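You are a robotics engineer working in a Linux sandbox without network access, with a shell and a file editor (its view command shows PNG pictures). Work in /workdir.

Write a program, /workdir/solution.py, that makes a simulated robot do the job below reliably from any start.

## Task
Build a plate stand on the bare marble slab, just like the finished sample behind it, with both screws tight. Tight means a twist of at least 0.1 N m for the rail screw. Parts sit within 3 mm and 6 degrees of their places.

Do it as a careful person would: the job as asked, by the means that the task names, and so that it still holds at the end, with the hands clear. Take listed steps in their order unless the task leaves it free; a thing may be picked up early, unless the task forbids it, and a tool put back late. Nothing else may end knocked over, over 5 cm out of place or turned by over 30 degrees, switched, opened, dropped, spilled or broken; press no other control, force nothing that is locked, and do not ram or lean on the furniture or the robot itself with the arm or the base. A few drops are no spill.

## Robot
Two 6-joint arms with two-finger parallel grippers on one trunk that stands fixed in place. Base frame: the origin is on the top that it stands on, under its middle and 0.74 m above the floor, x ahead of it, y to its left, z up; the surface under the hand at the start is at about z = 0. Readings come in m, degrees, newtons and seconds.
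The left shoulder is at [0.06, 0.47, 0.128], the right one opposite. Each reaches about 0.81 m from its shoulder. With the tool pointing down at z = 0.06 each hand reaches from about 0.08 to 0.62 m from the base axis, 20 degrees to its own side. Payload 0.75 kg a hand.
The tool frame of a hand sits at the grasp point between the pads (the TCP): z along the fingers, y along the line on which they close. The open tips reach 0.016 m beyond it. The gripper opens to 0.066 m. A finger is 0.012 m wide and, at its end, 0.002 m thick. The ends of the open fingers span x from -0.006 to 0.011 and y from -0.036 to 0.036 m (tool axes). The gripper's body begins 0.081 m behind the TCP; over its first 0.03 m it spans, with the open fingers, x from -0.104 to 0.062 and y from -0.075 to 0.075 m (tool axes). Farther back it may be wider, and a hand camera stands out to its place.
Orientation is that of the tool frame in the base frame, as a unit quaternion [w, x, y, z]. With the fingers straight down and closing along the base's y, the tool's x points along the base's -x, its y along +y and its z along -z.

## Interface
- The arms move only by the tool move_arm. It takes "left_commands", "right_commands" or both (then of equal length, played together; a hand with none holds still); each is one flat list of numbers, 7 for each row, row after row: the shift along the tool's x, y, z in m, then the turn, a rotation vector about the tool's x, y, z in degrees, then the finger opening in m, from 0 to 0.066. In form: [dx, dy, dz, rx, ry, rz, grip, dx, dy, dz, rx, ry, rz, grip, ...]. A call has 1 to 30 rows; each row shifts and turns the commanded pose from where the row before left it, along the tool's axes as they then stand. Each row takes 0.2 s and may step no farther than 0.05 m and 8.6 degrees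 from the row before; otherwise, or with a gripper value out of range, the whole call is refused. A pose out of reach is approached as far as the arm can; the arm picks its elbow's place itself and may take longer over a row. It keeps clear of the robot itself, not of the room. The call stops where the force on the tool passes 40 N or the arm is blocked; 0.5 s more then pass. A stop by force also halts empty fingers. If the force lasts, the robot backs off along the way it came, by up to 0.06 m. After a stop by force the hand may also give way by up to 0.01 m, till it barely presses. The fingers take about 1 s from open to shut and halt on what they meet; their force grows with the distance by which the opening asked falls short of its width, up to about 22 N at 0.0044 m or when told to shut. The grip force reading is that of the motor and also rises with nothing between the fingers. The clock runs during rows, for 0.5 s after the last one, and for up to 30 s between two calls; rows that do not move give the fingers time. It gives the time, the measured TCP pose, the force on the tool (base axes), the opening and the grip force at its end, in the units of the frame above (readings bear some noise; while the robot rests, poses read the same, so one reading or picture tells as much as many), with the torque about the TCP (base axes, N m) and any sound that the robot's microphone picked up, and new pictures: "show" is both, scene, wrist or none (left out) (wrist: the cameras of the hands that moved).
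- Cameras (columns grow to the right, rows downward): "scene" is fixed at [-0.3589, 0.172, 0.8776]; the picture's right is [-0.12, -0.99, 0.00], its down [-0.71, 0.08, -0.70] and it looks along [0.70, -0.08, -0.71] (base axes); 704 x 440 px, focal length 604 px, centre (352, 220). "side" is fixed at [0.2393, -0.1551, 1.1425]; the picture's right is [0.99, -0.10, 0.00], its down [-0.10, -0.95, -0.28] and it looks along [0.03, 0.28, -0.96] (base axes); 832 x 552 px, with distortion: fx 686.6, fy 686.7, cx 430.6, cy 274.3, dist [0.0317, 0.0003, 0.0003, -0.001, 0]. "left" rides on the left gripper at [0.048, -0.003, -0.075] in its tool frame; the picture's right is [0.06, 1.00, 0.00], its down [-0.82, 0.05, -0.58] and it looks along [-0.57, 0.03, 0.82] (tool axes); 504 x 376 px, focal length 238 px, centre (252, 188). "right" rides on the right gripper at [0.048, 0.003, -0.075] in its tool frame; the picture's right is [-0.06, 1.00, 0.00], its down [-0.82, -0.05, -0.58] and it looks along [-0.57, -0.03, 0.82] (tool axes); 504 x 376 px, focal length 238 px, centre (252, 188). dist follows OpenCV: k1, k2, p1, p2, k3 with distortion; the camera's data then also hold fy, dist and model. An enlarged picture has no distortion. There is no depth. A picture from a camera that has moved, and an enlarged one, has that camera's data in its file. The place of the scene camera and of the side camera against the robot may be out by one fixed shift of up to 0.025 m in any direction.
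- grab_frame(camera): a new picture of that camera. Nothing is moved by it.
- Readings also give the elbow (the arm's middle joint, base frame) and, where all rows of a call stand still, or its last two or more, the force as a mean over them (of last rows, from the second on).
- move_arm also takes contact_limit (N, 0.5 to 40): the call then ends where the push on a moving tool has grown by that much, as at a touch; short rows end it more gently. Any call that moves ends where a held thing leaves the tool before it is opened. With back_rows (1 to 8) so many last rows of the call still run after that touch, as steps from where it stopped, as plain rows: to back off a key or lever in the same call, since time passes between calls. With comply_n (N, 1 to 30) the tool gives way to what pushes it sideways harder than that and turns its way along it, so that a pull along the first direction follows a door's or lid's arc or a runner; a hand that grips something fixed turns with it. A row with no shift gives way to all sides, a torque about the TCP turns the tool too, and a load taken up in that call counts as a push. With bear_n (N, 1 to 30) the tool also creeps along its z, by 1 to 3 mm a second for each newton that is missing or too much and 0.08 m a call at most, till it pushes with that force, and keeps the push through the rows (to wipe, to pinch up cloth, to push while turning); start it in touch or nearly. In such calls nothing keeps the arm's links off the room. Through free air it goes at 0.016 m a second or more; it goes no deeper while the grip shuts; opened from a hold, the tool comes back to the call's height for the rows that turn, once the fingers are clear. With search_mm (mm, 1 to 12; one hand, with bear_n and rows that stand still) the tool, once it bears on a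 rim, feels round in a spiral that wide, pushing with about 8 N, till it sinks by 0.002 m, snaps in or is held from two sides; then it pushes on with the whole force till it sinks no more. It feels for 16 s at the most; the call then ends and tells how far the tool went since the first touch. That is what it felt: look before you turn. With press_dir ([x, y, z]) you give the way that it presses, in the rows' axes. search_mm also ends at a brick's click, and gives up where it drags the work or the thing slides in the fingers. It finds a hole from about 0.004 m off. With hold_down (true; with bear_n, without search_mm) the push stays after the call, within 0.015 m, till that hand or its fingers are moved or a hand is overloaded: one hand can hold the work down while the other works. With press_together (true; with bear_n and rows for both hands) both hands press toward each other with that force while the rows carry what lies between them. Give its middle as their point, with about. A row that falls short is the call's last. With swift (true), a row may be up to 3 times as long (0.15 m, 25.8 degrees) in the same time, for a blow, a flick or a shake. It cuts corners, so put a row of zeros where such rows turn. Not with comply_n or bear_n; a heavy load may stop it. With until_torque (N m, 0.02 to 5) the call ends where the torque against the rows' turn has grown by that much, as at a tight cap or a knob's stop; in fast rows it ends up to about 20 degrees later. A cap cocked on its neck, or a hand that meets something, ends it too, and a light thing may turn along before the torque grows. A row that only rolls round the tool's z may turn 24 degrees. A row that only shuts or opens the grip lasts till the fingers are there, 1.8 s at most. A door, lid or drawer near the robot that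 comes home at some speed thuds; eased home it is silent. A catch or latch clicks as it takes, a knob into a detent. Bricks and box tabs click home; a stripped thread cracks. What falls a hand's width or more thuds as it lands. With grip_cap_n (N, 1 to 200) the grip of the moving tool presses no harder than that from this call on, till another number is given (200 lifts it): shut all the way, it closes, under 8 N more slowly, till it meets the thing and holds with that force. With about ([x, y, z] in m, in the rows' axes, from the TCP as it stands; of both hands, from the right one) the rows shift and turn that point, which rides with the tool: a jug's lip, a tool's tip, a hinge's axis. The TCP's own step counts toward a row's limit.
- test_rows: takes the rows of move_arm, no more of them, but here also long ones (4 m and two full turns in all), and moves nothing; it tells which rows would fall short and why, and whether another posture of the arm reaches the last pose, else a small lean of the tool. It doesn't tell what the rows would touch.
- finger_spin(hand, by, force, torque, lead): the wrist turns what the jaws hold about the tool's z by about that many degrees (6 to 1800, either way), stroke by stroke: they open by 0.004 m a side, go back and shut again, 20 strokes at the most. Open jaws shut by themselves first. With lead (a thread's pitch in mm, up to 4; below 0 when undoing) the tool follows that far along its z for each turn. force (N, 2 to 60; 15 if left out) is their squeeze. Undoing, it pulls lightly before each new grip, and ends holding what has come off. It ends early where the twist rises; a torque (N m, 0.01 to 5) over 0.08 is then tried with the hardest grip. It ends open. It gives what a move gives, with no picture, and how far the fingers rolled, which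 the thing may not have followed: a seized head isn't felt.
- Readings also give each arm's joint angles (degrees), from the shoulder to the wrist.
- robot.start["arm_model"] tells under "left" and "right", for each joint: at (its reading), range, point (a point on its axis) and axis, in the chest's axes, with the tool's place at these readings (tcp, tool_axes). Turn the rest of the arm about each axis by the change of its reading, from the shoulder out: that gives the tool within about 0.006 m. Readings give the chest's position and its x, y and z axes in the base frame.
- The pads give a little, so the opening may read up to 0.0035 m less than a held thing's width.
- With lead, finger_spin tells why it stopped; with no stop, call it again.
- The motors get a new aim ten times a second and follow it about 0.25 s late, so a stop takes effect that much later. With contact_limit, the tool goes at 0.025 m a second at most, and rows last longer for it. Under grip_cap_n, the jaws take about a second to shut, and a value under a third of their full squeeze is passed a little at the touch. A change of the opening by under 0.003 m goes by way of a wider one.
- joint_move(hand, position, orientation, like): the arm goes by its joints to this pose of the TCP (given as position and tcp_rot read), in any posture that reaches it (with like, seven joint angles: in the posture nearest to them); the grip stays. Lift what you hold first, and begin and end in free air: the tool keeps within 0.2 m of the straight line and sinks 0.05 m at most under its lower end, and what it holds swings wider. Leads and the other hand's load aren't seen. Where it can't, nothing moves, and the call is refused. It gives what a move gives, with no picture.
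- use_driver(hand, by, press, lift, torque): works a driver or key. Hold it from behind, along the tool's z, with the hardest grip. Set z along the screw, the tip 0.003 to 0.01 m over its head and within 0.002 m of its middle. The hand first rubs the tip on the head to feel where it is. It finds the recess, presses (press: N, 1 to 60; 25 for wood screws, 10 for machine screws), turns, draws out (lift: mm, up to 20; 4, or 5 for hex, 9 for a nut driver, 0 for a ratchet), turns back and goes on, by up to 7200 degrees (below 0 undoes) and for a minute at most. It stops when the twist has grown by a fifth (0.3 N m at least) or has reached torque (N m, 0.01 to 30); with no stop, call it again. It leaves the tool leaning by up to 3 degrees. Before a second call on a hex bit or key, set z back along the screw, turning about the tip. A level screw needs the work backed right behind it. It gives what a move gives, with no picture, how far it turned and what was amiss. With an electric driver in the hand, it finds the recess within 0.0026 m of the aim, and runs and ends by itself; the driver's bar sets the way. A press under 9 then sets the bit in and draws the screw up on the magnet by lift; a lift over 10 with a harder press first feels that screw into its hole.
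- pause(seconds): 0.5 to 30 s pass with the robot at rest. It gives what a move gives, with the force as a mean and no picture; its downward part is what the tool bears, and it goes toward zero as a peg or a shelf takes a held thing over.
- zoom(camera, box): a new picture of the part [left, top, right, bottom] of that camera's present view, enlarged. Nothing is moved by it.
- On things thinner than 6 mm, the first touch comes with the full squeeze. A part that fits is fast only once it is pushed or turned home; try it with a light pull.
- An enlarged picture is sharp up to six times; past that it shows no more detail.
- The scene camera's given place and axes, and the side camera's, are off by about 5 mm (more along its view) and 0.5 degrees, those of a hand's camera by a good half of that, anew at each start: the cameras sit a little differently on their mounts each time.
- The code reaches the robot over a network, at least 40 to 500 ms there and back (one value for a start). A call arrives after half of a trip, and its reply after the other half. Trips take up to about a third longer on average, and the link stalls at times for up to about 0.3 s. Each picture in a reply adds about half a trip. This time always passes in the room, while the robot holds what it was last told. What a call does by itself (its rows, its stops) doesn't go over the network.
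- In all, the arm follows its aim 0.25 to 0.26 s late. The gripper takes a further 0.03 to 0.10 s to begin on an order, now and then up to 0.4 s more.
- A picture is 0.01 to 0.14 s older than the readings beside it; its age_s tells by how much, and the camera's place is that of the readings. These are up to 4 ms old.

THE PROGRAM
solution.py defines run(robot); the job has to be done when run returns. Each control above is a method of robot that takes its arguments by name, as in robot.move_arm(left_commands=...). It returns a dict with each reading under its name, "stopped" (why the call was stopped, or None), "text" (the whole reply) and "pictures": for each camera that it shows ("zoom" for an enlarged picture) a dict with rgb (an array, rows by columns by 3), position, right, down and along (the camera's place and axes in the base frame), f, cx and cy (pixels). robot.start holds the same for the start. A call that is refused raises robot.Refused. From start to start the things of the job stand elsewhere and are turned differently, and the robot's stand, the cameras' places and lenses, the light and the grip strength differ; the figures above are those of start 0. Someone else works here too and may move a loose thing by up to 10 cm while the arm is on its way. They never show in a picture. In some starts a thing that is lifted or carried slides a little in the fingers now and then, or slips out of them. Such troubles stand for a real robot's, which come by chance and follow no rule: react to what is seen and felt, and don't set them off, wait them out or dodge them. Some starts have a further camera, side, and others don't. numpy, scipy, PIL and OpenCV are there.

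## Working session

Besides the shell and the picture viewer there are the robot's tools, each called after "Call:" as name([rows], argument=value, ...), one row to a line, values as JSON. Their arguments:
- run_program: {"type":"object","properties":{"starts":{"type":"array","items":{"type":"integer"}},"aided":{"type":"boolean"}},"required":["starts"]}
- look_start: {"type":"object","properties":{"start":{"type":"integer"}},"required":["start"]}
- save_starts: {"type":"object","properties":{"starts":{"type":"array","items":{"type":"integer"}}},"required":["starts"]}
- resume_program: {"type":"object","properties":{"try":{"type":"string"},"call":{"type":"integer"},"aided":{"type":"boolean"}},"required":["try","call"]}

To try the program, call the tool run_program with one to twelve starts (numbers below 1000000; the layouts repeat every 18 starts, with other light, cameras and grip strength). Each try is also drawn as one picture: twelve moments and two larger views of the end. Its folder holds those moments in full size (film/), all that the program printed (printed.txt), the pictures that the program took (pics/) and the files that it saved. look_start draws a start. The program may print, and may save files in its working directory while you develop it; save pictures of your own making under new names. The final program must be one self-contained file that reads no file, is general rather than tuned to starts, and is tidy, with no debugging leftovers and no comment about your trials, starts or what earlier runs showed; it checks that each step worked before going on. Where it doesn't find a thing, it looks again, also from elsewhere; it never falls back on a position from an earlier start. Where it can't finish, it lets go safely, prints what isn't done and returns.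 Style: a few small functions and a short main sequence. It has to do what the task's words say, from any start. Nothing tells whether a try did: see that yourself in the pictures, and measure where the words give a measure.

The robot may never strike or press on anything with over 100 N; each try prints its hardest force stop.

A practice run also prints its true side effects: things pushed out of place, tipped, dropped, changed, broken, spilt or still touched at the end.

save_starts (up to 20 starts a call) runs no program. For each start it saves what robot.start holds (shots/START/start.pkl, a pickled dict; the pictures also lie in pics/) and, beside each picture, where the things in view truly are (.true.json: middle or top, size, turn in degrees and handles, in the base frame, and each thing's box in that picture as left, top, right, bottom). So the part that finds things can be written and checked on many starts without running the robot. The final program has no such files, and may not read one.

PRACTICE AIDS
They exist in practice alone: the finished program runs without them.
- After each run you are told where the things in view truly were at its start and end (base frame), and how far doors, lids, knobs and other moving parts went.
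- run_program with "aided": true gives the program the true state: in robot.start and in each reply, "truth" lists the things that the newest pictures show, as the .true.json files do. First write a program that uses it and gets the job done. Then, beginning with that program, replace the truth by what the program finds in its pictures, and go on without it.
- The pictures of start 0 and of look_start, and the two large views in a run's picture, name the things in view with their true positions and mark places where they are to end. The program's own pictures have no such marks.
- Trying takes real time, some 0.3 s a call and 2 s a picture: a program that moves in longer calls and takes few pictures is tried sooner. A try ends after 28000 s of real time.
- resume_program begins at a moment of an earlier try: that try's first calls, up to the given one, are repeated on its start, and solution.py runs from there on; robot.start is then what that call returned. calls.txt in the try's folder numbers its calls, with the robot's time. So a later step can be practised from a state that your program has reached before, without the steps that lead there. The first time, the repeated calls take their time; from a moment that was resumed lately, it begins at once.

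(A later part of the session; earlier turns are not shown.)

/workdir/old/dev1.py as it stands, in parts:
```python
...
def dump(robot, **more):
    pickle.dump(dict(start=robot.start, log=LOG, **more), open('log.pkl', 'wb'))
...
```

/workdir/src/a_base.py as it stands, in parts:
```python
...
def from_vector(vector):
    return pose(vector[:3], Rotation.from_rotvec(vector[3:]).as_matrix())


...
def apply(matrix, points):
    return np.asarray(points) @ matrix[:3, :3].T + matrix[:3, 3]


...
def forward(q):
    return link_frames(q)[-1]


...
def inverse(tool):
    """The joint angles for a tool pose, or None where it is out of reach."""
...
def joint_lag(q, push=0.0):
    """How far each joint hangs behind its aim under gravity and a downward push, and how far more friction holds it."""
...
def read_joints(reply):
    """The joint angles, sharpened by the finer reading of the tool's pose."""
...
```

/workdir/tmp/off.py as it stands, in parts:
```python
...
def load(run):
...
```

```bash
cd /workdir; cat > tmp/hov.py <<'E'
import sys,pickle,re,glob,numpy as np
exec(open('src/a_base.py').read())
np.set_printoptions(suppress=True,precision=1,linewidth=200)
rows=[]
for run in sys.argv[1:]:
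    d=pickle.load(open(f'runs/{run}/log.pkl','rb')); L=d['log']
    tr=open(f'runs/{run}/trace.txt').read().split('\n'); name=None; first=False
    for l in tr:
        if '=== mount' in l: name=l.split()[3]
        nums=lambda s:np.array([float(x) for x in s.split()])
        if 'in hand' in l: seat=nums(re.findall(r'\[([^\]]*)\]',l)[1])/1000; first=True
        if ' to [' in l and first and name=='peg':
            first=False; c=int(l.split()[0]); to,at=[nums(x) for x in re.findall(r'\[([^\]]*)\]',l)[:2]]
            q1,q0=read_joints(L[c-1][2]),read_joints(L[c-2][2]); qb=read_joints(L[c-3][2]) if 'left_position' in L[c-3][2] else q0
            dp=(apply(forward(q1),seat)-apply(forward(q0),seat))*1000
            hov=at-dp; ok=at[2]<12.8
            rows.append((*(hov[:2]-to[:2]),hov[2],ok,*hov[:2]))
            if len(sys.argv)<3: print(c,'to',to[:2],'hover',hov,'at',at,'OK' if ok else '','dq hover',np.degrees(q0-qb).round(2),'dq desc',np.degrees(q1-q0).round(2))
R=np.array(rows); e=np.hypot(R[:,0],R[:,1]); print(len(R),'mean',R[:,:3].mean(0),'sd',R[:,:3].std(0))
e2=np.hypot(R[:,4],R[:,5])
for a,b in ((0,.4),(.4,.7),(.7,1),(1,1.4),(1.4,2),(2,9)):
    m=(e2>=a)&(e2<b); print(a,b,m.sum(),R[m,3].mean() if m.any() else '')
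E
python3 tmp/hov.py 048_start17; python3 tmp/hov.py 048_start{0,1,2,4,9,10,16,17};  python3 tmp/hov.py 036_start{12,13,14,3,5} 044_start6
```

```text
455 to [0. 0.] hover [ 0.5  0.  15.2] at [ 1.2 -1.4 15. ]  dq hover [-0.  -0.3  4.8  0.5 -4.9 -0.2] dq desc [ 0.  -0.4  0.9  0.  -1.1  0. ]
459 to [-0.  0.] hover [ 0.9 -1.1 20.6] at [ 2.6 -3.1 16.1]  dq hover [ 0.  -0.3  2.8  0.  -3.1 -0. ] dq desc [-0.   0.   1.   0.  -1.7 -0.1]
463 to [ 0.  -0.4] hover [ 0.7 -0.7 18.3] at [ 1.5 -2.5 15.3]  dq hover [-0.  -0.8  4.6  0.  -4.5  0.3] dq desc [ 0.1 -0.3  1.3 -0.1 -1.7 -0.2]
467 to [0.3 0.4] hover [ 1.4 -0.  21.9] at [ 3.7 -3.6 16.2]  dq hover [-0.2 -0.5  2.4  0.  -2.2 -0.3] dq desc [ 0.   0.1  1.2  0.  -2.3  0.2]
471 to [-0.7 -0.1] hover [-0.   0.7 19.9] at [-0.5  0.1 11.5] OK dq hover [-0.  -0.8  3.8  0.3 -3.1 -0.1] dq desc [ 0.1  0.2  1.4  0.  -1.7  0.1]
491 to [ 0. -0.] hover [ 2.   0.1 21.3] at [ 1.8 -1.4 15. ]  dq hover [-0.2 -0.9  5.   0.3 -4.4  0.1] dq desc [-0.1 -0.8  2.8  0.4 -2.6 -0.8]
495 to [-0.  0.] hover [ 1.9 -0.6 21.7] at [ 2.5 -1.4 15. ]  dq hover [-0.   0.4  0.8  0.  -0.6 -0. ] dq desc [ 0.  -0.3  1.9 -0.  -1.9 -0.1]
499 to [ 0.  -0.4] hover [ 2.5 -1.2 22.8] at [ 2.6 -1.5 14.7]  dq hover [ 0.  -1.   3.1 -0.  -2.6  0.2] dq desc [ 0.1 -0.2  1.9 -0.1 -1.8 -0.3]
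503 to [0.3 0.4] hover [ 1.3 -0.4 21.6] at [ 0.6 -0.7 13.8]  dq hover [-0.  -0.2  2.   0.1 -1.5 -0.2] dq desc [-0.1 -0.6  2.7  0.3 -2.4 -0.2]
507 to [-0.7 -0.1] hover [ 0.6  0.8 21.1] at [ 1.7 -2.8 13.5]  dq hover [ 0.  -0.2  1.4 -0.2 -1.2  0.4] dq desc [ 0.   0.2  1.2  0.3 -1.9 -0. ]
511 to [ 0.7 -0.4] hover [ 1.1 -0.2 17.3] at [ 2.5 -2.5 14.8]  dq hover [-0.2 -1.6  5.3  0.4 -4.4 -0.6] dq desc [ 0.  -0.4  1.3  0.  -1.7 -0. ]
515 to [-0.2  0.9] hover [-0.2  1.  17. ] at [-0.1 -0.1 12.8]  dq hover [ 0.  -0.5  3.6  0.1 -2.8 -0.1] dq desc [-0.1 -0.2  1.2  0.3 -1.3 -0.2]
519 to [-0.5 -0.9] hover [ 0.9 -0.3 19.1] at [ 1.8 -2.2 16.5]  dq hover [-0.   0.   1.9  0.1 -2.3 -0.1] dq desc [ 0.  -0.7  1.9  0.1 -2.1  0. ]
523 to [1.  0.4] hover [ 0.7  0.2 19. ] at [ 1.9 -2.3 16.2]  dq hover [-0.2 -0.6  4.2  0.5 -3.9 -0.8] dq desc [ 0.  -0.1  0.9  0.1 -1.4  0.3]
527 to [-1.   0.4] hover [-1.1  1.7 15.7] at [-0.5  0.9 11.9] OK dq hover [-0.  -1.4  5.5  0.6 -4.9 -0.9] dq desc [-0.   0.   0.8  0.1 -1.  -0.2]
547 to [-0.  0.] hover [-0.1 -0.2 20.8] at [ 1.6 -2.1 14.3]  dq hover [-0.   0.1  3.7  0.2 -3.7 -0.7] dq desc [-0.   0.1  1.1  0.1 -1.8 -0.2]
551 to [0. 0.] hover [ 0.7 -0.  20.2] at [0.4 0.8 7.7] OK dq hover [-0.3 -0.6  3.5  0.5 -3.2 -0.3] dq desc [ 0.  -0.   2.5 -0.  -2.5 -0. ]
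571 to [-0.  0.] hover [-0.2 -0.2 17.9] at [ 0.2 -0.5 14.2]  dq hover [-0.   0.   3.5 -0.  -3.3  0.2] dq desc [ 0.  -0.7  1.9 -0.  -1.9  0.1]
575 to [-0.  0.] hover [-0.4 -0.1 22.5] at [ 1.2 -1.3 14.2]  dq hover [-0.  -0.   1.3  0.1 -1.3 -0.1] dq desc [-0.2  0.2  1.3  0.2 -1.8 -0.5]
579 to [ 0.  -0.4] hover [ 0.5 -0.4 18.4] at [ 2.  -2.  14.4]  dq hover [-0.  -0.   2.1  0.  -2.   0.3] dq desc [ 0.  -0.   0.8 -0.  -1.3 -0. ]
583 to [0.3 0.4] hover [ 0.9 -0.6 17. ] at [ 0.9 -0.5 14.1]  dq hover [-0.1 -0.7  4.4  0.2 -3.9  0. ] dq desc [-0.1 -0.4  1.2  0.1 -1.2 -0.2]
587 to [-0.7 -0.1] hover [-0.1  0.6 20.9] at [ 0.   0.2 11.5] OK dq hover [-0.   0.   1.8 -0.  -1.5  0. ] dq desc [ 0.   0.   1.8 -0.  -2.   0. ]
606 to [-0. -0.] hover [ 1.7 -0.5 21.4] at [ 1.2 -1.5 13.9]  dq hover [ 0.   0.4  2.9  0.  -3.8 -0.3] dq desc [ 0.1  0.2  1.2  0.2 -1.6 -0.1]
610 to [0. 0.] hover [-0.9 -0.7 20.5] at [ 1.3 -1.5 13.8]  dq hover [-0.1  0.   1.4  0.7 -1.6 -0.6] dq desc [-0.1  0.2  1.   0.1 -1.7 -0.1]
614 to [ 0.  -0.4] hover [ 0.3  0.1 20.8] at [ 0.9 -1.4 13.6]  dq hover [-0.3  0.1  1.2  0.7 -1.4 -0.7] dq desc [-0.   0.4  0.9  0.3 -1.5 -0.2]
618 to [0.3 0.4] hover [ 1.4  1.4 20.5] at [ 2.7 -1.4 14.9]  dq hover [-0.2  0.1  1.4  0.1 -1.4 -0.6] dq desc [-0.   0.3  0.7  0.4 -1.5 -0.3]
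622 to [-0.7 -0.1] hover [-0.9 -0.9 20.2] at [-0.6 -1.3 15. ]  dq hover [-0.3 -0.9  3.6  1.7 -4.  -1.1] dq desc [ 0.   0.2  0.7  0.1 -1.  -0.3]
626 to [ 0.7 -0.4] hover [-0.5 -0.7 20.8] at [ 2.1 -2.2 14.5]  dq hover [-0.   0.3  1.4 -0.3 -1.7  0.4] dq desc [-0.1  0.5  0.5  0.3 -1.3 -0.5]
630 to [-0.2  0.9] hover [ 1.   1.9 20.9] at [-0.1  0.5 10.1] OK dq hover [-0.3 -0.5  2.3  0.5 -2.  -1. ] dq desc [ 0.2  0.5  1.5  0.2 -2.  -0.1]
651 to [-0. -0.] hover [ 2.7  0.2 17.8] at [ 3.1 -1.  14.8]  dq hover [-0.   0.   3.1 -0.2 -3.9  0. ] dq desc [ 0.  -0.1  0.7 -0.  -1.1  0.1]
655 to [-0.  0.] hover [ 3.3  0.4 21.6] at [ 3.5 -0.2 14.3]  dq hover [-0.  -0.2  2.2 -0.  -2.   0. ] dq desc [ 0.   0.2  1.1 -0.  -1.5  0.1]
659 to [ 0.  -0.4] hover [ 2.5 -0.3 21.3] at [ 3.3 -1.3 14.4]  dq hover [ 0.1 -0.5  2.3  0.1 -2.6  0.3] dq desc [-0.   0.2  1.1 -0.  -1.6  0. ]
663 to [0.3 0.4] hover [ 3.3  0.2 21.1] at [ 4.1 -0.8 14.5]  dq hover [ 0.  -1.2  3.9 -0.1 -4.   0.1] dq desc [-0.   0.   1.3  0.  -1.9  0. ]
667 to [-0.7 -0.1] hover [ 0.9  0.1 19.9] at [ 0.3 -0.6 13.3]  dq hover [ 0.3 -1.2  4.1 -0.5 -4.5  1. ] dq desc [ 0.1  0.2  1.  -0.  -1.4  0.2]
671 to [ 0.7 -0.4] hover [ 2.6 -0.2 19.6] at [ 2.9 -1.  14.2]  dq hover [-0.  -0.9  3.6 -0.7 -4.3  0.5] dq desc [-0.   0.1  1.   0.  -1.5  0.1]
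675 to [-0.2  0.9] hover [ 0.3  1.3 21.8] at [ 0.1  0.5 12.1] OK dq hover [ 0.  -0.6  2.9 -0.1 -2.6 -0.1] dq desc [ 0.1  0.5  1.1  0.  -1.8  0.1]
697 to [0. 0.] hover [ 1.1 -0.1 19.6] at [ 0.8 -0.9 13.9]  dq hover [-0.  -0.   3.7  0.2 -4.1  0.3] dq desc [ 0.1  0.   1.1 -0.  -1.3  0. ]
701 to [-0. -0.] hover [ 1.3 -0.7 21.3] at [ 1.2 -1.7 14.1]  dq hover [-0.  -0.7  2.7  0.1 -3.  -0.2] dq desc [-0.   0.4  0.7  0.1 -1.1  0.2]
705 to [ 0.  -0.4] hover [ 1.3 -0.9 19.5] at [ 1.1 -0.6 14.3]  dq hover [-0.1 -0.9  3.7  0.1 -3.9 -0.2] dq desc [-0.  -0.2  1.4  0.  -1.5  0. ]
709 to [0.3 0.4] hover [ 1.9  0.  19.6] at [ 0.8 -0.6 13.9]  dq hover [-0.2 -0.2  2.4  0.2 -2.7 -0.1] dq desc [ 0.1  0.2  0.8 -0.  -1.   0.1]
713 to [-0.7 -0.1] hover [ 1.1 -0.  20.3] at [ 0.6 -0.9 13.5]  dq hover [ 0.   0.1  2.1 -0.1 -1.9  0. ] dq desc [ 0.   0.3  0.7  0.1 -1.1 -0. ]
717 to [ 0.7 -0.4] hover [ 3.6  0.9 18.5] at [ 3.4 -1.1 15.1]  dq hover [-0.5 -0.8  3.5  0.3 -3.8 -0.2] dq desc [ 0.1 -0.   0.7 -0.1 -1.2  0. ]
721 to [-0.2  0.9] hover [ 0.4  0.8 19.5] at [ 0.3  0.2 11.1] OK dq hover [-0.  -1.5  4.8  0.3 -4.3 -0.1] dq desc [ 0.   0.4  0.9  0.  -1.4  0. ]
743 to [-0. -0.] hover [ 0.4  0.  21.5] at [ 0.1 -0.3 13. ]  dq hover [-0.1  0.9  1.7  0.1 -2.4 -0.2] dq desc [ 0.   0.3  1.2  0.1 -1.6  0. ]
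747 to [-0.  0.] hover [ 0.8 -0.5 20.8] at [ 1.3 -1.  13.4]  dq hover [-0.   0.6  0.2 -0.  -0.6 -0. ] dq desc [-0.   0.3  0.9  0.  -1.4 -0. ]
751 to [ 0.  -0.4] hover [ 0.9  0.4 20.5] at [ 1.  -0.3 13.2]  dq hover [-0.  -1.   3.5 -0.2 -3.9  0.1] dq desc [-0.   0.4  0.7  0.1 -1.1 -0.1]
755 to [0.3 0.4] hover [ 0.5 -0.4 20.8] at [ 0.1  0.4 10.8] OK dq hover [-0.   0.2  1.5 -0.  -1.7 -0.1] dq desc [ 0.   0.7  0.8 -0.  -1.   0.2]
777 to [-0. -0.] hover [ 0.9 -0.1 20.4] at [ 1.1 -0.9 14.6]  dq hover [-0.1  0.   3.4  0.1 -4.6 -0.1] dq desc [ 0.   0.3  0.8  0.  -1.3 -0. ]
781 to [-0. -0.] hover [ 1.4  0.8 22. ] at [ 2.4 -0.9 15.5]  dq hover [ 0.  -0.4  2.3 -0.3 -2.9  0.6] dq desc [ 0.   0.3  0.8  0.  -1.7  0. ]
785 to [ 0.  -0.4] hover [ 2.1  0.9 20.7] at [ 3.2 -1.3 15. ]  dq hover [ 0.1  0.   1.8 -0.1 -2.6  0.3] dq desc [ 0.1  0.3  0.7 -0.1 -1.6 -0. ]
789 to [0.3 0.4] hover [ 1.2  0.1 20. ] at [ 0.3  0.3 10. ] OK dq hover [-0.1 -1.9  5.1  0.3 -6.3 -0.2] dq desc [ 0.2  0.5  1.2 -0.2 -1.7  0.4]
811 to [-0. -0.] hover [-0.1 -0.5 20.8] at [ 0.9 -0.5 14.3]  dq hover [-0.   0.4  2.9  0.1 -4.1 -0.4] dq desc [-0.   0.6  0.5 -0.1 -1.   0.4]
815 to [-0.  0.] hover [ 0.2  0.1 20.5] at [ 1.  -1.4 14. ]  dq hover [-0.1  0.3  1.1  0.2 -1.7 -0.4] dq desc [ 0.1  0.3  0.8 -0.  -1.7  0. ]
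819 to [ 0.  -0.4] hover [ 1.5 -0.7 20.7] at [ 1.6 -2.3 14.3]  dq hover [-0.1 -0.6  2.6  0.1 -3.8 -0.1] dq desc [ 0.1  0.3  0.8  0.  -1.6  0.2]
823 to [0.3 0.4] hover [ 1.8  2.3 19.8] at [ 0.8 -0.3 13.8]  dq hover [-0.4 -1.4  4.5  0.2 -5.3 -0.1] dq desc [ 0.2  0.6  0.4  0.3 -1.1 -0.5]
827 to [-0.7 -0.1] hover [ 0.7  0.2 20.4] at [ 1.4 -1.8 14. ]  dq hover [-0.   0.2  1.6 -0.  -2.4  0.2] dq desc [ 0.1  0.5  0.6 -0.  -1.6 -0. ]
831 to [ 0.7 -0.4] hover [ 2.  -0.3 20.2] at [ 3.2 -2.  15. ]  dq hover [-0.3 -0.8  3.1  0.2 -4.2 -0. ] dq desc [ 0.   0.4  0.6 -0.  -1.5  0. ]
835 to [-0.2  0.9] hover [-0.1  0.7 19.7] at [ 1.  -1.4 13.8]  dq hover [-0.  -1.1  3.8  0.2 -4.5 -0.2] dq desc [-0.   0.5  0.6  0.2 -1.6 -0.2]
839 to [-0.5 -0.9] hover [ 0.3 -0.7 21.1] at [ 0.6 -0.8 11.9] OK dq hover [ 0.1 -0.1  1.8 -0.  -2.6  0.2] dq desc [ 0.   0.5  1.3 -0.1 -2.2  0.1]
59 mean [ 1.   0.  20.1] sd [0.9 0.6 1.5]
0 0.4 4 0.0
0.4 0.7 9 0.4444444444444444
0.7 1 12 0.16666666666666666
1 1.4 12 0.16666666666666666
1.4 2 9 0.1111111111111111
2 9 13 0.07692307692307693
197 mean [ 0.1 -0.  19.7] sd [1.2 0.8 2.3]
0 0.4 13 0.3076923076923077
0.4 0.7 38 0.5526315789473685
0.7 1 40 0.375
1 1.4 40 0.375
1.4 2 27 0.4074074074074074
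2 9 39 0.23076923076923078
122 mean [ 0.6 -0.5 33.5] sd [1.3 1.7 3.1]
0 0.4 6 0.0
0.4 0.7 14 0.0
0.7 1 18 0.0
1 1.4 22 0.0
1.4 2 23 0.0
2 9 38 0.0
```

```bash
cd /workdir; cat > tmp/lag.py <<'E'
import sys,pickle,re,glob,numpy as np
exec(open('src/a_base.py').read())
np.set_printoptions(suppress=True,precision=2,linewidth=200,sign=' ',floatmode='fixed')
run=sys.argv[1]; c0,c1=map(int,sys.argv[2:4])
d=pickle.load(open(f'runs/{run}/log.pkl','rb')); L=d['log']; S=d['states']
s=max(c for c in S if c<=c0); aim=forward(np.array(S[s]['arm']['aim'])); print('trim',np.degrees(S[s]['arm']['trim']))
qb=None
for c in range(s+1,c1+1):
    n,k,r=L[c-1]
    if n!='move_arm': continue
    R=np.reshape(k['left_commands'],(-1,7))
    for x in R: aim=aim@from_vector(np.r_[x[:3],np.radians(x[3:6])])
    q=read_joints(r); a=inverse(aim); sag,fr=joint_lag(q)
    if qb is not None and c>=c0 and abs(R[:,:6]).max()>1e-9: print(c,len(R),'moved',np.degrees(q-qb),'lag',np.degrees(a-sag-q),'F',r['left_ft_force'])
    qb=q
print(np.degrees(fr))
E
python3 tmp/lag.py 048_start17 647 677; grep -A3 '^65[159] ' runs/048_start17/trace.txt | head -0
```

```text
trim [[-0.09 -0.40  0.52  0.48  0.33 -0.21]
 [-0.10 -0.23  0.15  0.23  0.04 -0.40]]
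647 16 moved [ 69.06  65.78 -85.80 -14.39  10.79  84.81] lag [ 0.11  0.08  1.11  0.26 -0.35 -0.04] F [1.8, -3.4, 2.0]
648 4 moved [ -0.03  -0.95  12.01   0.01 -11.41   0.44] lag [-0.10  0.46  0.42  0.24  0.28 -0.15] F [1.4, -2.6, 2.2]
650 6 moved [-0.03  0.01  3.15 -0.20 -3.89  0.02] lag [-0.01 -0.02  1.21  0.28 -0.27 -0.02] F [-0.5, -0.8, 1.2]
651 4 moved [ 0.01 -0.05  0.73 -0.00 -1.12  0.15] lag [ 0.25 -1.45  1.91  0.28 -0.92  0.02] F [5.8, -11.0, 3.4]
652 4 moved [-0.01 -0.38 -2.40  0.02  2.83 -0.04] lag [-0.18 -1.25  0.33  0.28  0.15 -0.51] F [0.5, -1.2, -4.0]
654 5 moved [-0.03 -0.23  2.20 -0.03 -2.02  0.03] lag [ 0.08  0.38  1.06  0.31 -0.23 -0.12] F [1.1, -0.2, 3.4]
655 4 moved [ 0.01  0.20  1.09 -0.00 -1.49  0.07] lag [ 0.35  0.51  1.39  0.32 -0.47  0.00] F [1.8, -1.4, 7.9]
656 5 moved [ 0.03 -0.07 -2.52 -0.17  2.97 -0.07] lag [-0.18 -1.59  0.55  0.48 -0.08 -0.48] F [1.7, -2.9, -3.7]
658 5 moved [ 0.05 -0.48  2.34  0.11 -2.59  0.27] lag [ 0.07  0.45  0.93  0.29 -0.04 -0.31] F [-0.9, -1.2, 2.7]
659 4 moved [-0.02  0.18  1.06 -0.01 -1.60  0.02] lag [ 0.36  0.64  1.20  0.27 -0.10 -0.33] F [2.4, -4.5, 8.6]
660 5 moved [-0.08 -0.04 -2.58  0.08  3.08 -0.43] lag [-0.04 -1.74  0.76  0.26 -0.31 -0.13] F [0.5, -2.2, -4.3]
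662 5 moved [ 0.02 -1.16  3.89 -0.07 -4.00  0.07] lag [ 0.18  0.32  1.18  0.14 -0.13  0.12] F [0.0, -0.6, 2.7]
663 4 moved [-0.03  0.02  1.33  0.00 -1.91  0.04] lag [ 0.48  0.67  1.18  0.06  0.13  0.28] F [2.7, -5.4, 9.7]
664 5 moved [ 0.03 -0.38 -1.96  0.10  2.70 -0.38] lag [-0.09 -1.57  0.37  0.22 -0.10 -0.07] F [1.1, -3.6, -3.4]
666 5 moved [ 0.34 -1.23  4.07 -0.53 -4.49  1.01] lag [ 0.11  0.05  1.50  0.11 -0.60  0.06] F [0.6, -2.4, 2.2]
667 4 moved [ 0.08  0.17  1.02 -0.00 -1.41  0.19] lag [ 0.29  0.23  1.77  0.03 -0.94  0.04] F [0.6, 1.4, 5.6]
668 5 moved [ 0.02 -0.49 -1.99  0.09  2.49 -0.19] lag [-0.06 -1.56  0.52  0.23  0.01 -0.23] F [1.2, -2.8, -4.0]
670 5 moved [-0.04 -0.86  3.57 -0.68 -4.30  0.48] lag [ 0.05  0.16  1.19  0.42 -0.23 -0.22] F [0.5, -1.0, 2.0]
671 4 moved [-0.01  0.08  1.01  0.04 -1.51  0.10] lag [ 0.31  0.52  1.34  0.41 -0.33 -0.36] F [1.2, -2.3, 7.9]
672 5 moved [ 0.04 -0.62 -1.90  0.17  2.61 -0.18] lag [-0.07 -1.51  0.54  0.19 -0.13 -0.26] F [0.8, -2.2, -4.9]
674 5 moved [ 0.04 -0.58  2.90 -0.11 -2.64 -0.09] lag [ 0.01  0.67  0.63  0.29  0.15  0.01] F [-0.6, -0.9, 2.6]
675 4 moved [ 0.05  0.47  1.14  0.00 -1.80  0.09] lag [ 0.12  0.80  0.47  0.26  0.44  0.07] F [-0.2, -0.3, 3.0]
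676 3 moved [ 0.02  0.63  0.16  0.02 -0.46  0.19] lag [-0.03  0.48  0.88  0.20  0.04 -0.08] F [-0.6, 0.0, 2.4]
677 3 moved [-0.10  0.47  0.27  0.08 -0.83 -0.01] lag [ 0.01  0.33  1.15  0.08  0.02 -0.12] F [0.7, -2.0, 7.7]
[ 0.20  0.89  0.50  0.20  0.30  0.18]
```

```bash
cd /workdir; cat > tmp/lag2.py <<'E'
import sys,pickle,re,glob,numpy as np
exec(open('src/a_base.py').read())
np.set_printoptions(suppress=True,precision=2,linewidth=200,sign=' ',floatmode='fixed')
out=[]
for run in sys.argv[1:]:
    d=pickle.load(open(f'runs/{run}/log.pkl','rb')); L=d['log']; S=d['states']
    aim=None; qb=None
    for c in range(1,len(L)+1):
        if c-1 in S: aim=forward(np.array(S[c-1]['arm']['aim']))
        n,k,r=L[c-1]
        if n=='joint_move': aim=None
        if n!='move_arm' or aim is None: continue
        R=np.reshape(k['left_commands'],(-1,7)); a0=inverse(aim); path=[]
        for x in R: aim=aim@from_vector(np.r_[x[:3],np.radians(x[3:6])]); path.append(inverse(aim))
        q=read_joints(r); a=path[-1]; sag,fr=joint_lag(q)
        if r['stopped']: aim=None; continue
        if qb is not None and a is not None and a0 is not None and len(R)>2 and path[-3] is not None:
            out.append(dict(run=run,c=c,n=len(R),moved=np.degrees(q-qb),lag=np.degrees(a-sag-q),da=np.degrees(a-a0),last=np.degrees(a-path[-3]),q=np.degrees(q),F=r['left_ft_force'],op=r['left_opening'],fr=np.degrees(fr)))
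        qb=q
pickle.dump(out,open('tmp/lag2.pkl','wb')); print(len(out))
E
python3 tmp/lag2.py 048_start{0,1,2,4,9,10,16,17}; cat > tmp/lag3.py <<'E'
import pickle,numpy as np
np.set_printoptions(suppress=True,precision=2,linewidth=200,sign=' ',floatmode='fixed')
O=pickle.load(open('tmp/lag2.pkl','rb'))
for j in (0,3,5):
  print('joint',j)
  for run in sorted({o['run'] for o in O}):
    X=np.array([(o['moved'][j],o['lag'][j],o['last'][j],o['da'][j]) for o in O if o['run']==run]); s=np.sign(X[:,0]); txt=run[4:]
    st=abs(X[:,0])<0.06; txt+=' stuck n%d lag %s |'%(st.sum(),np.percentile(X[st,1],[1,10,50,90,99]))
    for a,b in ((0.1,0.4),(0.4,1),(1,3),(3,200)):
        for sg in (1,-1):
            m=(abs(X[:,0])>a)&(abs(X[:,0])<b)&(s==sg)&(np.sign(X[:,2])==sg)
            txt+=' %+.2f±%.2f'%(X[m,1].mean(),X[m,1].std()) if m.sum()>2 else '     -     '
        txt+=' |'
    print(txt)
E
python3 tmp/lag3.py
```

```text
4201
joint 0
start0 stuck n283 lag [-0.22 -0.09  0.09  0.35  0.52] | +0.18±0.14 -0.04±0.20 | +0.05±0.21 +0.03±0.18 | +0.31±0.58 -0.08±0.12 | +0.26±0.28 -0.12±0.28 |
start1 stuck n294 lag [-0.30 -0.21 -0.04  0.11  0.23] | +0.04±0.12 -0.07±0.13 | +0.11±0.09 -0.22±0.19 | +0.02±0.09 -0.16±0.10 | +0.03±0.13 -0.25±0.18 |
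start10 stuck n226 lag [-0.14 -0.03  0.13  0.29  0.46] | +0.24±0.14 +0.07±0.13 | +0.17±0.13 +0.08±0.20 | +0.20±0.14 +0.12±0.11 | +0.19±0.11 -0.04±0.22 |
start16 stuck n261 lag [-0.42 -0.22 -0.06  0.10  0.28] | +0.04±0.13 -0.22±0.14 | +0.13±0.10 -0.32±0.15 | +0.11±0.12 -0.20±0.06 | +0.03±0.13 -0.25±0.21 |
start17 stuck n334 lag [-0.37 -0.20 -0.02  0.23  0.40] | +0.02±0.23 -0.21±0.15 | -0.01±0.35 -0.30±0.20 | +0.02±0.19 -0.22±0.10 | +0.11±0.11 -0.36±0.20 |
start2 stuck n338 lag [-0.39 -0.22 -0.01  0.24  0.56] | +0.20±0.21 -0.05±0.24 | +0.25±0.23 +0.05±0.33 | +0.21±0.20 -0.10±0.16 | +0.03±0.19 -0.13±0.24 |
start4 stuck n281 lag [-0.45 -0.27 -0.09  0.06  0.25] | +0.01±0.14 -0.22±0.12 | +0.04±0.15 -0.21±0.09 | +0.26±0.16 -0.24±0.15 | +0.05±0.14 -0.16±0.26 |
start9 stuck n135 lag [-0.46 -0.31 -0.07  0.15  0.28] | +0.04±0.20 -0.13±0.14 | +0.23±0.39 +0.13±0.37 | +0.28±0.29 +0.07±0.62 | +0.17±0.13 -0.14±0.29 |
joint 3
start0 stuck n206 lag [-0.29 -0.16  0.03  0.25  0.36] | +0.01±0.16 -0.01±0.16 | +0.06±0.12 +0.00±0.18 | +0.11±0.20 +0.08±0.17 | +0.15±0.19 -0.18±0.21 |
start1 stuck n175 lag [-0.79 -0.49 -0.30 -0.12  0.12] | -0.20±0.19 -0.23±0.15 | -0.09±0.16 -0.20±0.22 | -0.07±0.15 -0.07±0.22 | +0.03±0.26 -0.29±0.18 |
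start10 stuck n173 lag [-0.14 -0.02  0.18  0.30  0.42] | +0.20±0.14 +0.10±0.16 | +0.15±0.15 +0.08±0.12 | +0.13±0.11 -0.05±0.15 | +0.29±0.13 +0.03±0.19 |
start16 stuck n177 lag [-0.36 -0.15  0.06  0.23  0.38] | +0.07±0.16 +0.00±0.16 | +0.14±0.25 -0.00±0.17 | +0.08±0.24 -0.03±0.08 | +0.16±0.25 -0.01±0.26 |
start17 stuck n232 lag [-0.29 -0.17  0.10  0.26  0.42] | +0.14±0.18 +0.10±0.16 | +0.14±0.24 +0.07±0.15 | +0.16±0.06 +0.04±0.12 | +0.21±0.18 -0.03±0.16 |
start2 stuck n317 lag [-0.29 -0.18  0.03  0.27  0.48] | +0.07±0.17 +0.05±0.17 | +0.14±0.24 -0.01±0.12 | +0.29±0.19 -0.00±0.17 | +0.31±0.16 -0.03±0.14 |
start4 stuck n179 lag [-0.47 -0.27 -0.08  0.14  0.39] | -0.07±0.19 -0.01±0.18 | -0.06±0.27 -0.09±0.33 | -0.02±0.29 -0.15±0.22 | +0.02±0.42 -0.16±0.21 |
start9 stuck n108 lag [-0.65 -0.39 -0.12  0.03  0.16] | -0.08±0.17 -0.09±0.11 | -0.09±0.22 -0.10±0.13 | -0.07±0.37 -0.13±0.19 | +0.06±0.27 -0.26±0.22 |
joint 5
start0 stuck n93 lag [-0.28 -0.03  0.24  0.64  0.91] | +0.30±0.27 +0.17±0.34 | +0.20±0.45 +0.25±0.30 | +0.24±0.62 +0.14±0.64 | +0.46±0.32 +0.03±0.51 |
start1 stuck n119 lag [-0.35 -0.09  0.26  0.55  0.86] | +0.23±0.22 +0.03±0.19 | +0.13±0.22 +0.05±0.26 | +0.14±0.33 +0.10±0.23 | +0.29±0.24 -0.24±0.57 |
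start10 stuck n86 lag [-0.30 -0.15  0.10  0.41  0.66] | +0.25±0.17 +0.02±0.21 | +0.22±0.18 +0.06±0.22 | +0.28±0.17 +0.07±0.21 | +0.40±0.26 -0.46±0.66 |
start16 stuck n70 lag [-0.53 -0.29 -0.02  0.32  0.51] | +0.05±0.17 -0.11±0.21 | -0.05±0.18 +0.04±0.24 | +0.12±0.16 -0.20±0.60 | +0.15±0.26 -0.41±0.58 |
start17 stuck n120 lag [-0.56 -0.44 -0.12  0.20  0.25] | -0.10±0.25 -0.23±0.22 | -0.35±0.40 -0.24±0.29 | -0.19±0.37 -0.32±0.24 | -0.06±0.24 -0.77±0.70 |
start2 stuck n95 lag [-0.30 -0.22  0.19  1.13  1.29] | +0.18±0.45 +0.27±0.43 | +0.02±0.22 +0.13±0.40 | +0.29±0.40 +0.18±0.43 | +0.32±0.47 +0.10±0.80 |
start4 stuck n107 lag [-0.68 -0.53 -0.24  0.12  0.25] | -0.14±0.21 -0.20±0.21 | -0.17±0.24 -0.00±0.32 | +0.30±0.44 +0.03±0.44 | +0.13±0.30 -0.52±0.71 |
start9 stuck n45 lag [-0.32 -0.06  0.30  0.66  1.05] | +0.26±0.35 +0.13±0.30 | +0.40±0.42 +0.32±0.43 | +0.22±0.32 +0.36±0.39 | +0.55±0.32 -0.27±0.72 |
```

```bash
cd /workdir; grep -v 'push tip' runs/048_start2/trace.txt | awk '/=== take_driver/{f=1} /=== mount peg/{f=0} f' | cut -c1-200; grep 'push tip' runs/048_start2/trace.txt | awk 'NR%9==1' | cut -c1-120
```

```text
302 === take_driver
308 survey screwdriver [496.2 -27.5  14.3]
309    grip [1] spin 0 q [ 43.4  51.7  53.9  24.9  46.6 -45.1]
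312    refit screwdriver 149 0.59 [ 0.1  0.4 -0.2 -0.   0.   0. ]
314    refit screwdriver 122 0.55 [ 0.2 -0.3 -0.  -0.   0.  -0. ]
319    holding op 32.8 20.4
319 === swing_upright
325 === drive
330    ! zoom 2.51 times; it has an f, cx and cy of its own F None
330    tip scores ['1.70', '0.26']
335    ! zoom 2.51 times; it has an f, cx and cy of its own F None
335    tip scores ['1.70', '0.26']
335    tip [ -4.5  11.5 167. ] true [229.  81.] z[ 50. 258.] tilt 85 yaw -11.0
338    refit rail 60 0.90 [ 0.6  0.5 -0.3 -0.   0.   0. ]
342    touch 0.4 aside -15.0 miss [ 2.2 -2.5  0. ] true [390. 135.] z[10. 42.] tilt 0 yaw -69.0
343    gauged [ -4.6  11.5 167.4]
353    touch 0.2 aside 0 miss [ 2.  -0.3  0. ] true [390. 135.] z[10. 42.] tilt 0 yaw -69.0
413    ! zoom 2.51 times; it has an f, cx and cy of its own F None
413    tip scores ['1.31', '0.22']
418    ! zoom 2.51 times; it has an f, cx and cy of its own F None
418    tip scores ['1.30', '0.17']
418    tip [-12.    3.2 167.4] true [227.  80.] z[ 43. 250.] tilt 81 yaw -39.0
422    refit rail 57 0.81 [-0.   0.2 -0.2 -0.  -0.   0.1]
426    touch 0.8 aside -15.0 miss [ 0.3 -1.1  0. ] true [390. 135.] z[10. 42.] tilt 0 yaw -69.0
427    gauged [-12.2   3.3 168.2]
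431    touch -0.2 aside 0 miss [ 0.9 -0.8  0. ] true [390. 135.] z[10. 42.] tilt 0 yaw -69.0
491    ! zoom 2.51 times; it has an f, cx and cy of its own F None
491    tip scores ['0.53', '0.16']
496    ! zoom 2.51 times; it has an f, cx and cy of its own F None
496    tip scores ['0.41', '0.12']
501    ! zoom 2.51 times; it has an f, cx and cy of its own F None
501    tip scores ['0.39', '0.16']
506    ! zoom 2.51 times; it has an f, cx and cy of its own F None
506    tip scores ['0.38', '0.16']
506 TROUBLE in find_tip : the tip of the screwdriver is not seen
509 === put_back
509    rest [-0.   1.7  0.  -0.   0.  -0. ] slid 1.7
518 === take_driver
525 survey screwdriver [501.7 -23.1  14. ]
526    grip [1] spin 0 q [ 42.6  52.   53.2  25.4  47.4 -46.2]
529    refit screwdriver 160 0.64 [-0.   0.2 -0.2  0.  -0.   0.2]
531    refit screwdriver 119 0.54 [ 0.3  0.7  0.5 -0.1  0.  -0.2]
536    holding op 32.8 19.7
536 === swing_upright
542 === drive
547    ! zoom 2.51 times; it has an f, cx and cy of its own F None
547    tip scores ['2.12', '0.37']
552    ! zoom 2.51 times; it has an f, cx and cy of its own F None
552    tip scores ['2.12', '0.20']
552    tip [ -2.3   3.7 168.1] true [225.  79.] z[ 48. 255.] tilt 84 yaw -35.0
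556    refit rail 53 0.80 [ 0.2  0.2 -0.2 -0.  -0.   0. ]
560    touch 0.6 aside -15.0 miss [ 0.8 -2.7  0. ] true [390. 135.] z[10. 42.] tilt 0 yaw -70.0
561    gauged [ -2.4   3.8 168.7]
568    touch 4.3 aside 0 miss [ 0.6 -0.6  0. ] true [390. 135.] z[10. 42.] tilt 0 yaw -70.0
628    ! zoom 2.51 times; it has an f, cx and cy of its own F None
628    tip scores ['2.02', '0.34']
633    ! zoom 2.51 times; it has an f, cx and cy of its own F None
633    tip scores ['2.02', '0.24']
633    tip [ -1.7   4.5 168.7] true [226.  79.] z[ 52. 259.] tilt 84 yaw -33.0
636    refit rail 52 0.79 [-0.3 -0.  -0.2 -0.  -0.  -0.1]
640    touch 0.1 aside -15.0 miss [ 0.4 -2.7  0. ] true [390. 135.] z[10. 42.] tilt 0 yaw -80.0
641    gauged [ -1.8   4.5 168.8]
644    touch 3.8 aside 0 miss [-0.7 -0.1  0. ] true [390. 135.] z[10. 42.] tilt 0 yaw -80.0
689 === drive
694    ! zoom 2.51 times; it has an f, cx and cy of its own F None
694    tip scores ['1.67', '0.21']
699    ! zoom 2.51 times; it has an f, cx and cy of its own F None
699    tip scores ['1.67', '0.19']
699    tip [ -3.3   5.2 168.8] true [226.  79.] z[ 49. 256.] tilt 84 yaw -30.0
703    refit rail 53 0.80 [-3.3  0.2 -0.1 -0.  -0.   0.9]
707    touch -0.1 aside -15.0 miss [ 0.5 -0.5  0. ] true [301. 135.] z[10. 42.] tilt 0 yaw 71.0
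708    gauged [ -3.2   5.2 168.6]
711    touch 2.1 aside 0 miss [-0.7 -0.9  0. ] true [301. 135.] z[10. 42.] tilt 0 yaw 71.0
728 === put_back
728    rest [-0.   1.8  0.  -0.   0.  -0. ] slid 1.8
742 survey screwdriver [501.  -24.3  13.8]
354      push tip [ 1.1  0.1 -0.3] z 37.6 q5 127 Mz 0.04 op 31.4
363      push tip [ 2.6  2.6 -0.2] z 37.6 q5 83 Mz 0.01 op 31.4
372      push tip [ 1.8  2.1 -0.4] z 37.4 q5 39 Mz -0.01 op 31.4
381      push tip [ 3.8  3.4 -0.7] z 37.2 q5 -6 Mz 0.03 op 31.4
390      push tip [ 4.7  4.4 -1.2] z 36.6 q5 -52 Mz 0.09 op 31.4
399      push tip [ 1.9  0.9 -1.6] z 36.2 q5 -99 Mz -0.03 op 31.4
432      push tip [ 0.8 -1.1  0. ] z 37.6 q5 128 Mz 0.01 op 31.4
441      push tip [0.3 0.9 0.1] z 37.7 q5 84 Mz 0.02 op 31.4
450      push tip [-0.9 -1.   0.2] z 37.8 q5 39 Mz 0.02 op 31.4
459      push tip [-1.9 -2.2 -0. ] z 37.6 q5 -8 Mz -0.03 op 31.4
468      push tip [-3.8 -2.6 -0.1] z 37.5 q5 -54 Mz -0.01 op 31.4
477      push tip [-2.  -1.2 -0.5] z 37.1 q5 -100 Mz -0.05 op 31.4
569      push tip [ 0.  -0.1 -0.1] z 41.9 q5 127 Mz 0.01 op 31.4
578      push tip [-1.1  0.1 -0.2] z 41.8 q5 83 Mz 0.05 op 31.4
587      push tip [-0.7  0.4 -0.2] z 41.8 q5 38 Mz 0.02 op 31.4
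596      push tip [-0.7  2.4 -0.4] z 41.6 q5 -7 Mz 0.03 op 31.4
605      push tip [-1.   1.  -1.6] z 40.4 q5 -52 Mz -0.01 op 31.4
614      push tip [-1.1  1.6 -2. ] z 40.0 q5 -98 Mz 0.0 op 31.4
645      push tip [-1.1  0.2 -0.2] z 41.3 q5 127 Mz 0.04 op 31.4
654      push tip [-1.   0.9 -1.7] z 39.9 q5 83 Mz 0.0 op 31.4
663      push tip [-0.9  0.7 -1.7] z 39.9 q5 38 Mz 0.05 op 31.4
672      push tip [-0.6  0.9 -1.8] z 39.8 q5 -7 Mz 0.05 op 31.4
681      push tip [-0.7  1.4 -2.7] z 38.8 q5 -52 Mz 0.04 op 31.4
713      push tip [-0.9  0.9 -0.8] z 39.2 q5 122 Mz 0.05 op 31.4
722      push tip [-0.   0.6 -0.8] z 39.2 q5 78 Mz 0.14 op 31.4
```

```bash
cd /workdir; grep -v 'push tip' runs/048_start16/trace.txt | awk '/=== take_driver/{f=1} /=== mount peg/{f=0} f' | cut -c1-200; for r in runs/048_*; do echo $r; grep -E 'touch .* aside 0 |gauged' $r/trace.txt | awk '/gauged/{f=1} f' | cut -c1-60 | tr '\n' '|' | tr -s ' '; echo; done
```

```text
326 === take_driver
331 survey screwdriver [463.8  78.8  20.4]
332    grip [1] spin 0 q [ 37.9  32.   91.1  35.7  31.1 -58.5]
335    refit screwdriver 172 0.68 [ 0.5  0.1  0.3 -0.   0.   0.2]
337    refit screwdriver 135 0.61 [ 0.2 -0.4  0.3 -0.   0.  -0.1]
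342 TROUBLE in fetch : the screwdriver slipped out
343    ! move_arm stopped in row 1 (left hand): the held thing left the tool; the commanded pose is now the measured one F [1.9, -1.3, 1.0]
343 TROUBLE in back_off : stopped in row 1 (left hand): the held thing left the tool; the commanded pose is now the measured one
347 === take_driver
348    grip [1] spin 0 q [ 37.9  32.1  90.9  35.6  31.2 -58.3]
352    refit screwdriver 177 0.70 [ 3.7  0.8  0.5 -0.   0.  -0.6]
354    refit screwdriver 143 0.64 [ 0.2  0.3  0.7 -0.   0.  -0.1]
359 TROUBLE in fetch : the screwdriver slipped out
360    ! move_arm stopped in row 1 (left hand): the held thing left the tool; the commanded pose is now the measured one F [2.2, -0.8, 0.7]
360 TROUBLE in back_off : stopped in row 1 (left hand): the held thing left the tool; the commanded pose is now the measured one
364 === take_driver
365    grip [1] spin 0 q [ 37.2  32.4  90.4  36.1  32.1 -59.7]
369    refit screwdriver 173 0.69 [ 3.5  0.6  0.7  0.   0.  -2.9]
371    refit screwdriver 139 0.62 [ 0.5 -0.5  0.7 -0.   0.  -0.1]
376    holding op 32.5 33.6
376 === swing_upright
382 === drive
387    ! zoom 2.51 times; it has an f, cx and cy of its own F None
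387    tip scores ['2.70', '0.37']
392    ! zoom 2.51 times; it has an f, cx and cy of its own F None
392    tip scores ['2.70', '0.34']
392    tip [ -4.2   6.5 167.4] true [228.  80.] z[ 50. 258.] tilt 84 yaw -25.0
395    refit rail 59 0.87 [ 0.2  0.4 -0.1 -0.   0.  -0. ]
399    touch -0.7 aside -15.0 miss [ 0.9 -0.9  0. ] true [391. 134.] z[10. 42.] tilt 0 yaw -71.0
400    gauged [ -4.1   6.5 166.8]
407    touch 2.1 aside 0 miss [-0.6 -0.2  0. ] true [391. 134.] z[10. 42.] tilt 0 yaw -71.0
451 === drive
456    ! zoom 2.51 times; it has an f, cx and cy of its own F None
456    tip scores ['2.74', '0.49']
461    ! zoom 2.51 times; it has an f, cx and cy of its own F None
461    tip scores ['2.73', '0.49']
461    tip [ -3.    6.2 166.8] true [230.  80.] z[ 48. 256.] tilt 85 yaw -24.0
465    refit rail 61 0.88 [-3.   0.4 -0.  -0.  -0.   0.9]
469    touch -0.3 aside -15.0 miss [-0.3 -0.8  0. ] true [303. 135.] z[10. 42.] tilt 0 yaw 68.0
470    gauged [ -2.9   6.2 166.4]
473    touch 2.0 aside 0 miss [-0.7 -0.7  0. ] true [303. 135.] z[10. 42.] tilt 0 yaw 68.0
487 === put_back
487    rest [-0.  -0.4  0.   0.  -0.  -4. ] slid -0.4
501 survey screwdriver [471.4  81.   16. ]
runs/048_start0
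342 gauged [ -1.8 5. 165.9]|347 touch 3.3 aside 0 miss [ 0.3 -1.7 0. ] true [390. 13|420 gauged [ -1.9 5. 165.3]|425 touch 3.9 aside 0 miss [ 1.5 -0.6 0. ] true [390. 13|470 gauged [ -4.2 4.7 165.2]|473 touch 2.3 aside 0 miss [ 0.5 -0.4 0. ] true [307. 13|
runs/048_start1
344 gauged [ -3.9 4.5 167.6]|357 touch 2.3 aside 0 miss [-0.7 -0.1 0. ] true [392. 13|403 gauged [ -5.6 3.5 167.1]|412 touch 4.1 aside 0 miss [-0.6 -1.7 0. ] true [308. 13|
runs/048_start10
352 gauged [ -0.3 8.9 166. ]|355 touch 2.1 aside 0 miss [ 1.3 -0.2 0. ] true [391. 13|399 gauged [ -5. 6.8 166.2]|403 touch 1.8 aside 0 miss [ 1.6 -2.5 0. ] true [307. 13|
runs/048_start15

runs/048_start16
400 gauged [ -4.1 6.5 166.8]|407 touch 2.1 aside 0 miss [-0.6 -0.2 0. ] true [391. 13|470 gauged [ -2.9 6.2 166.4]|473 touch 2.0 aside 0 miss [-0.7 -0.7 0. ] true [303. 13|
runs/048_start17
358 gauged [ -0.5 7.7 168.5]|361 touch 3.2 aside 0 miss [ 0.8 -0.8 0. ] true [391. 13|407 gauged [ -1. 5.7 168.4]|411 touch 1.8 aside 0 miss [ 1.3 -2.2 0. ] true [307. 13|
runs/048_start2
343 gauged [ -4.6 11.5 167.4]|353 touch 0.2 aside 0 miss [ 2. -0.3 0. ] true [390. 13|427 gauged [-12.2 3.3 168.2]|431 touch -0.2 aside 0 miss [ 0.9 -0.8 0. ] true [390. 1|561 gauged [ -2.4 3.8 168.7]|568 touch 4.3 aside 0 miss [ 0.6 -0.6 0. ] true [390. 13|641 gauged [ -1.8 4.5 168.8]|644 touch 3.8 aside 0 miss [-0.7 -0.1 0. ] true [390. 13|708 gauged [ -3.2 5.2 168.6]|711 touch 2.1 aside 0 miss [-0.7 -0.9 0. ] true [301. 13|
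runs/048_start4
375 gauged [ -4.3 3. 166.9]|379 touch 1.9 aside 0 miss [ 0.8 -1.5 0. ] true [392. 13|422 gauged [ -6.5 2.5 166.8]|426 touch 1.8 aside 0 miss [-0.9 -4.9 0. ] true [307. 13|
runs/048_start8

runs/048_start9
345 gauged [ -3.1 9.7 166.2]|351 touch 1.9 aside 0 miss [-0.2 -2.6 0. ] true [291. 18|391 gauged [ -2.2 9. 167.1]|397 touch 1.7 aside 0 miss [ 1.2 -2.8 0. ] true [207. 18|
```

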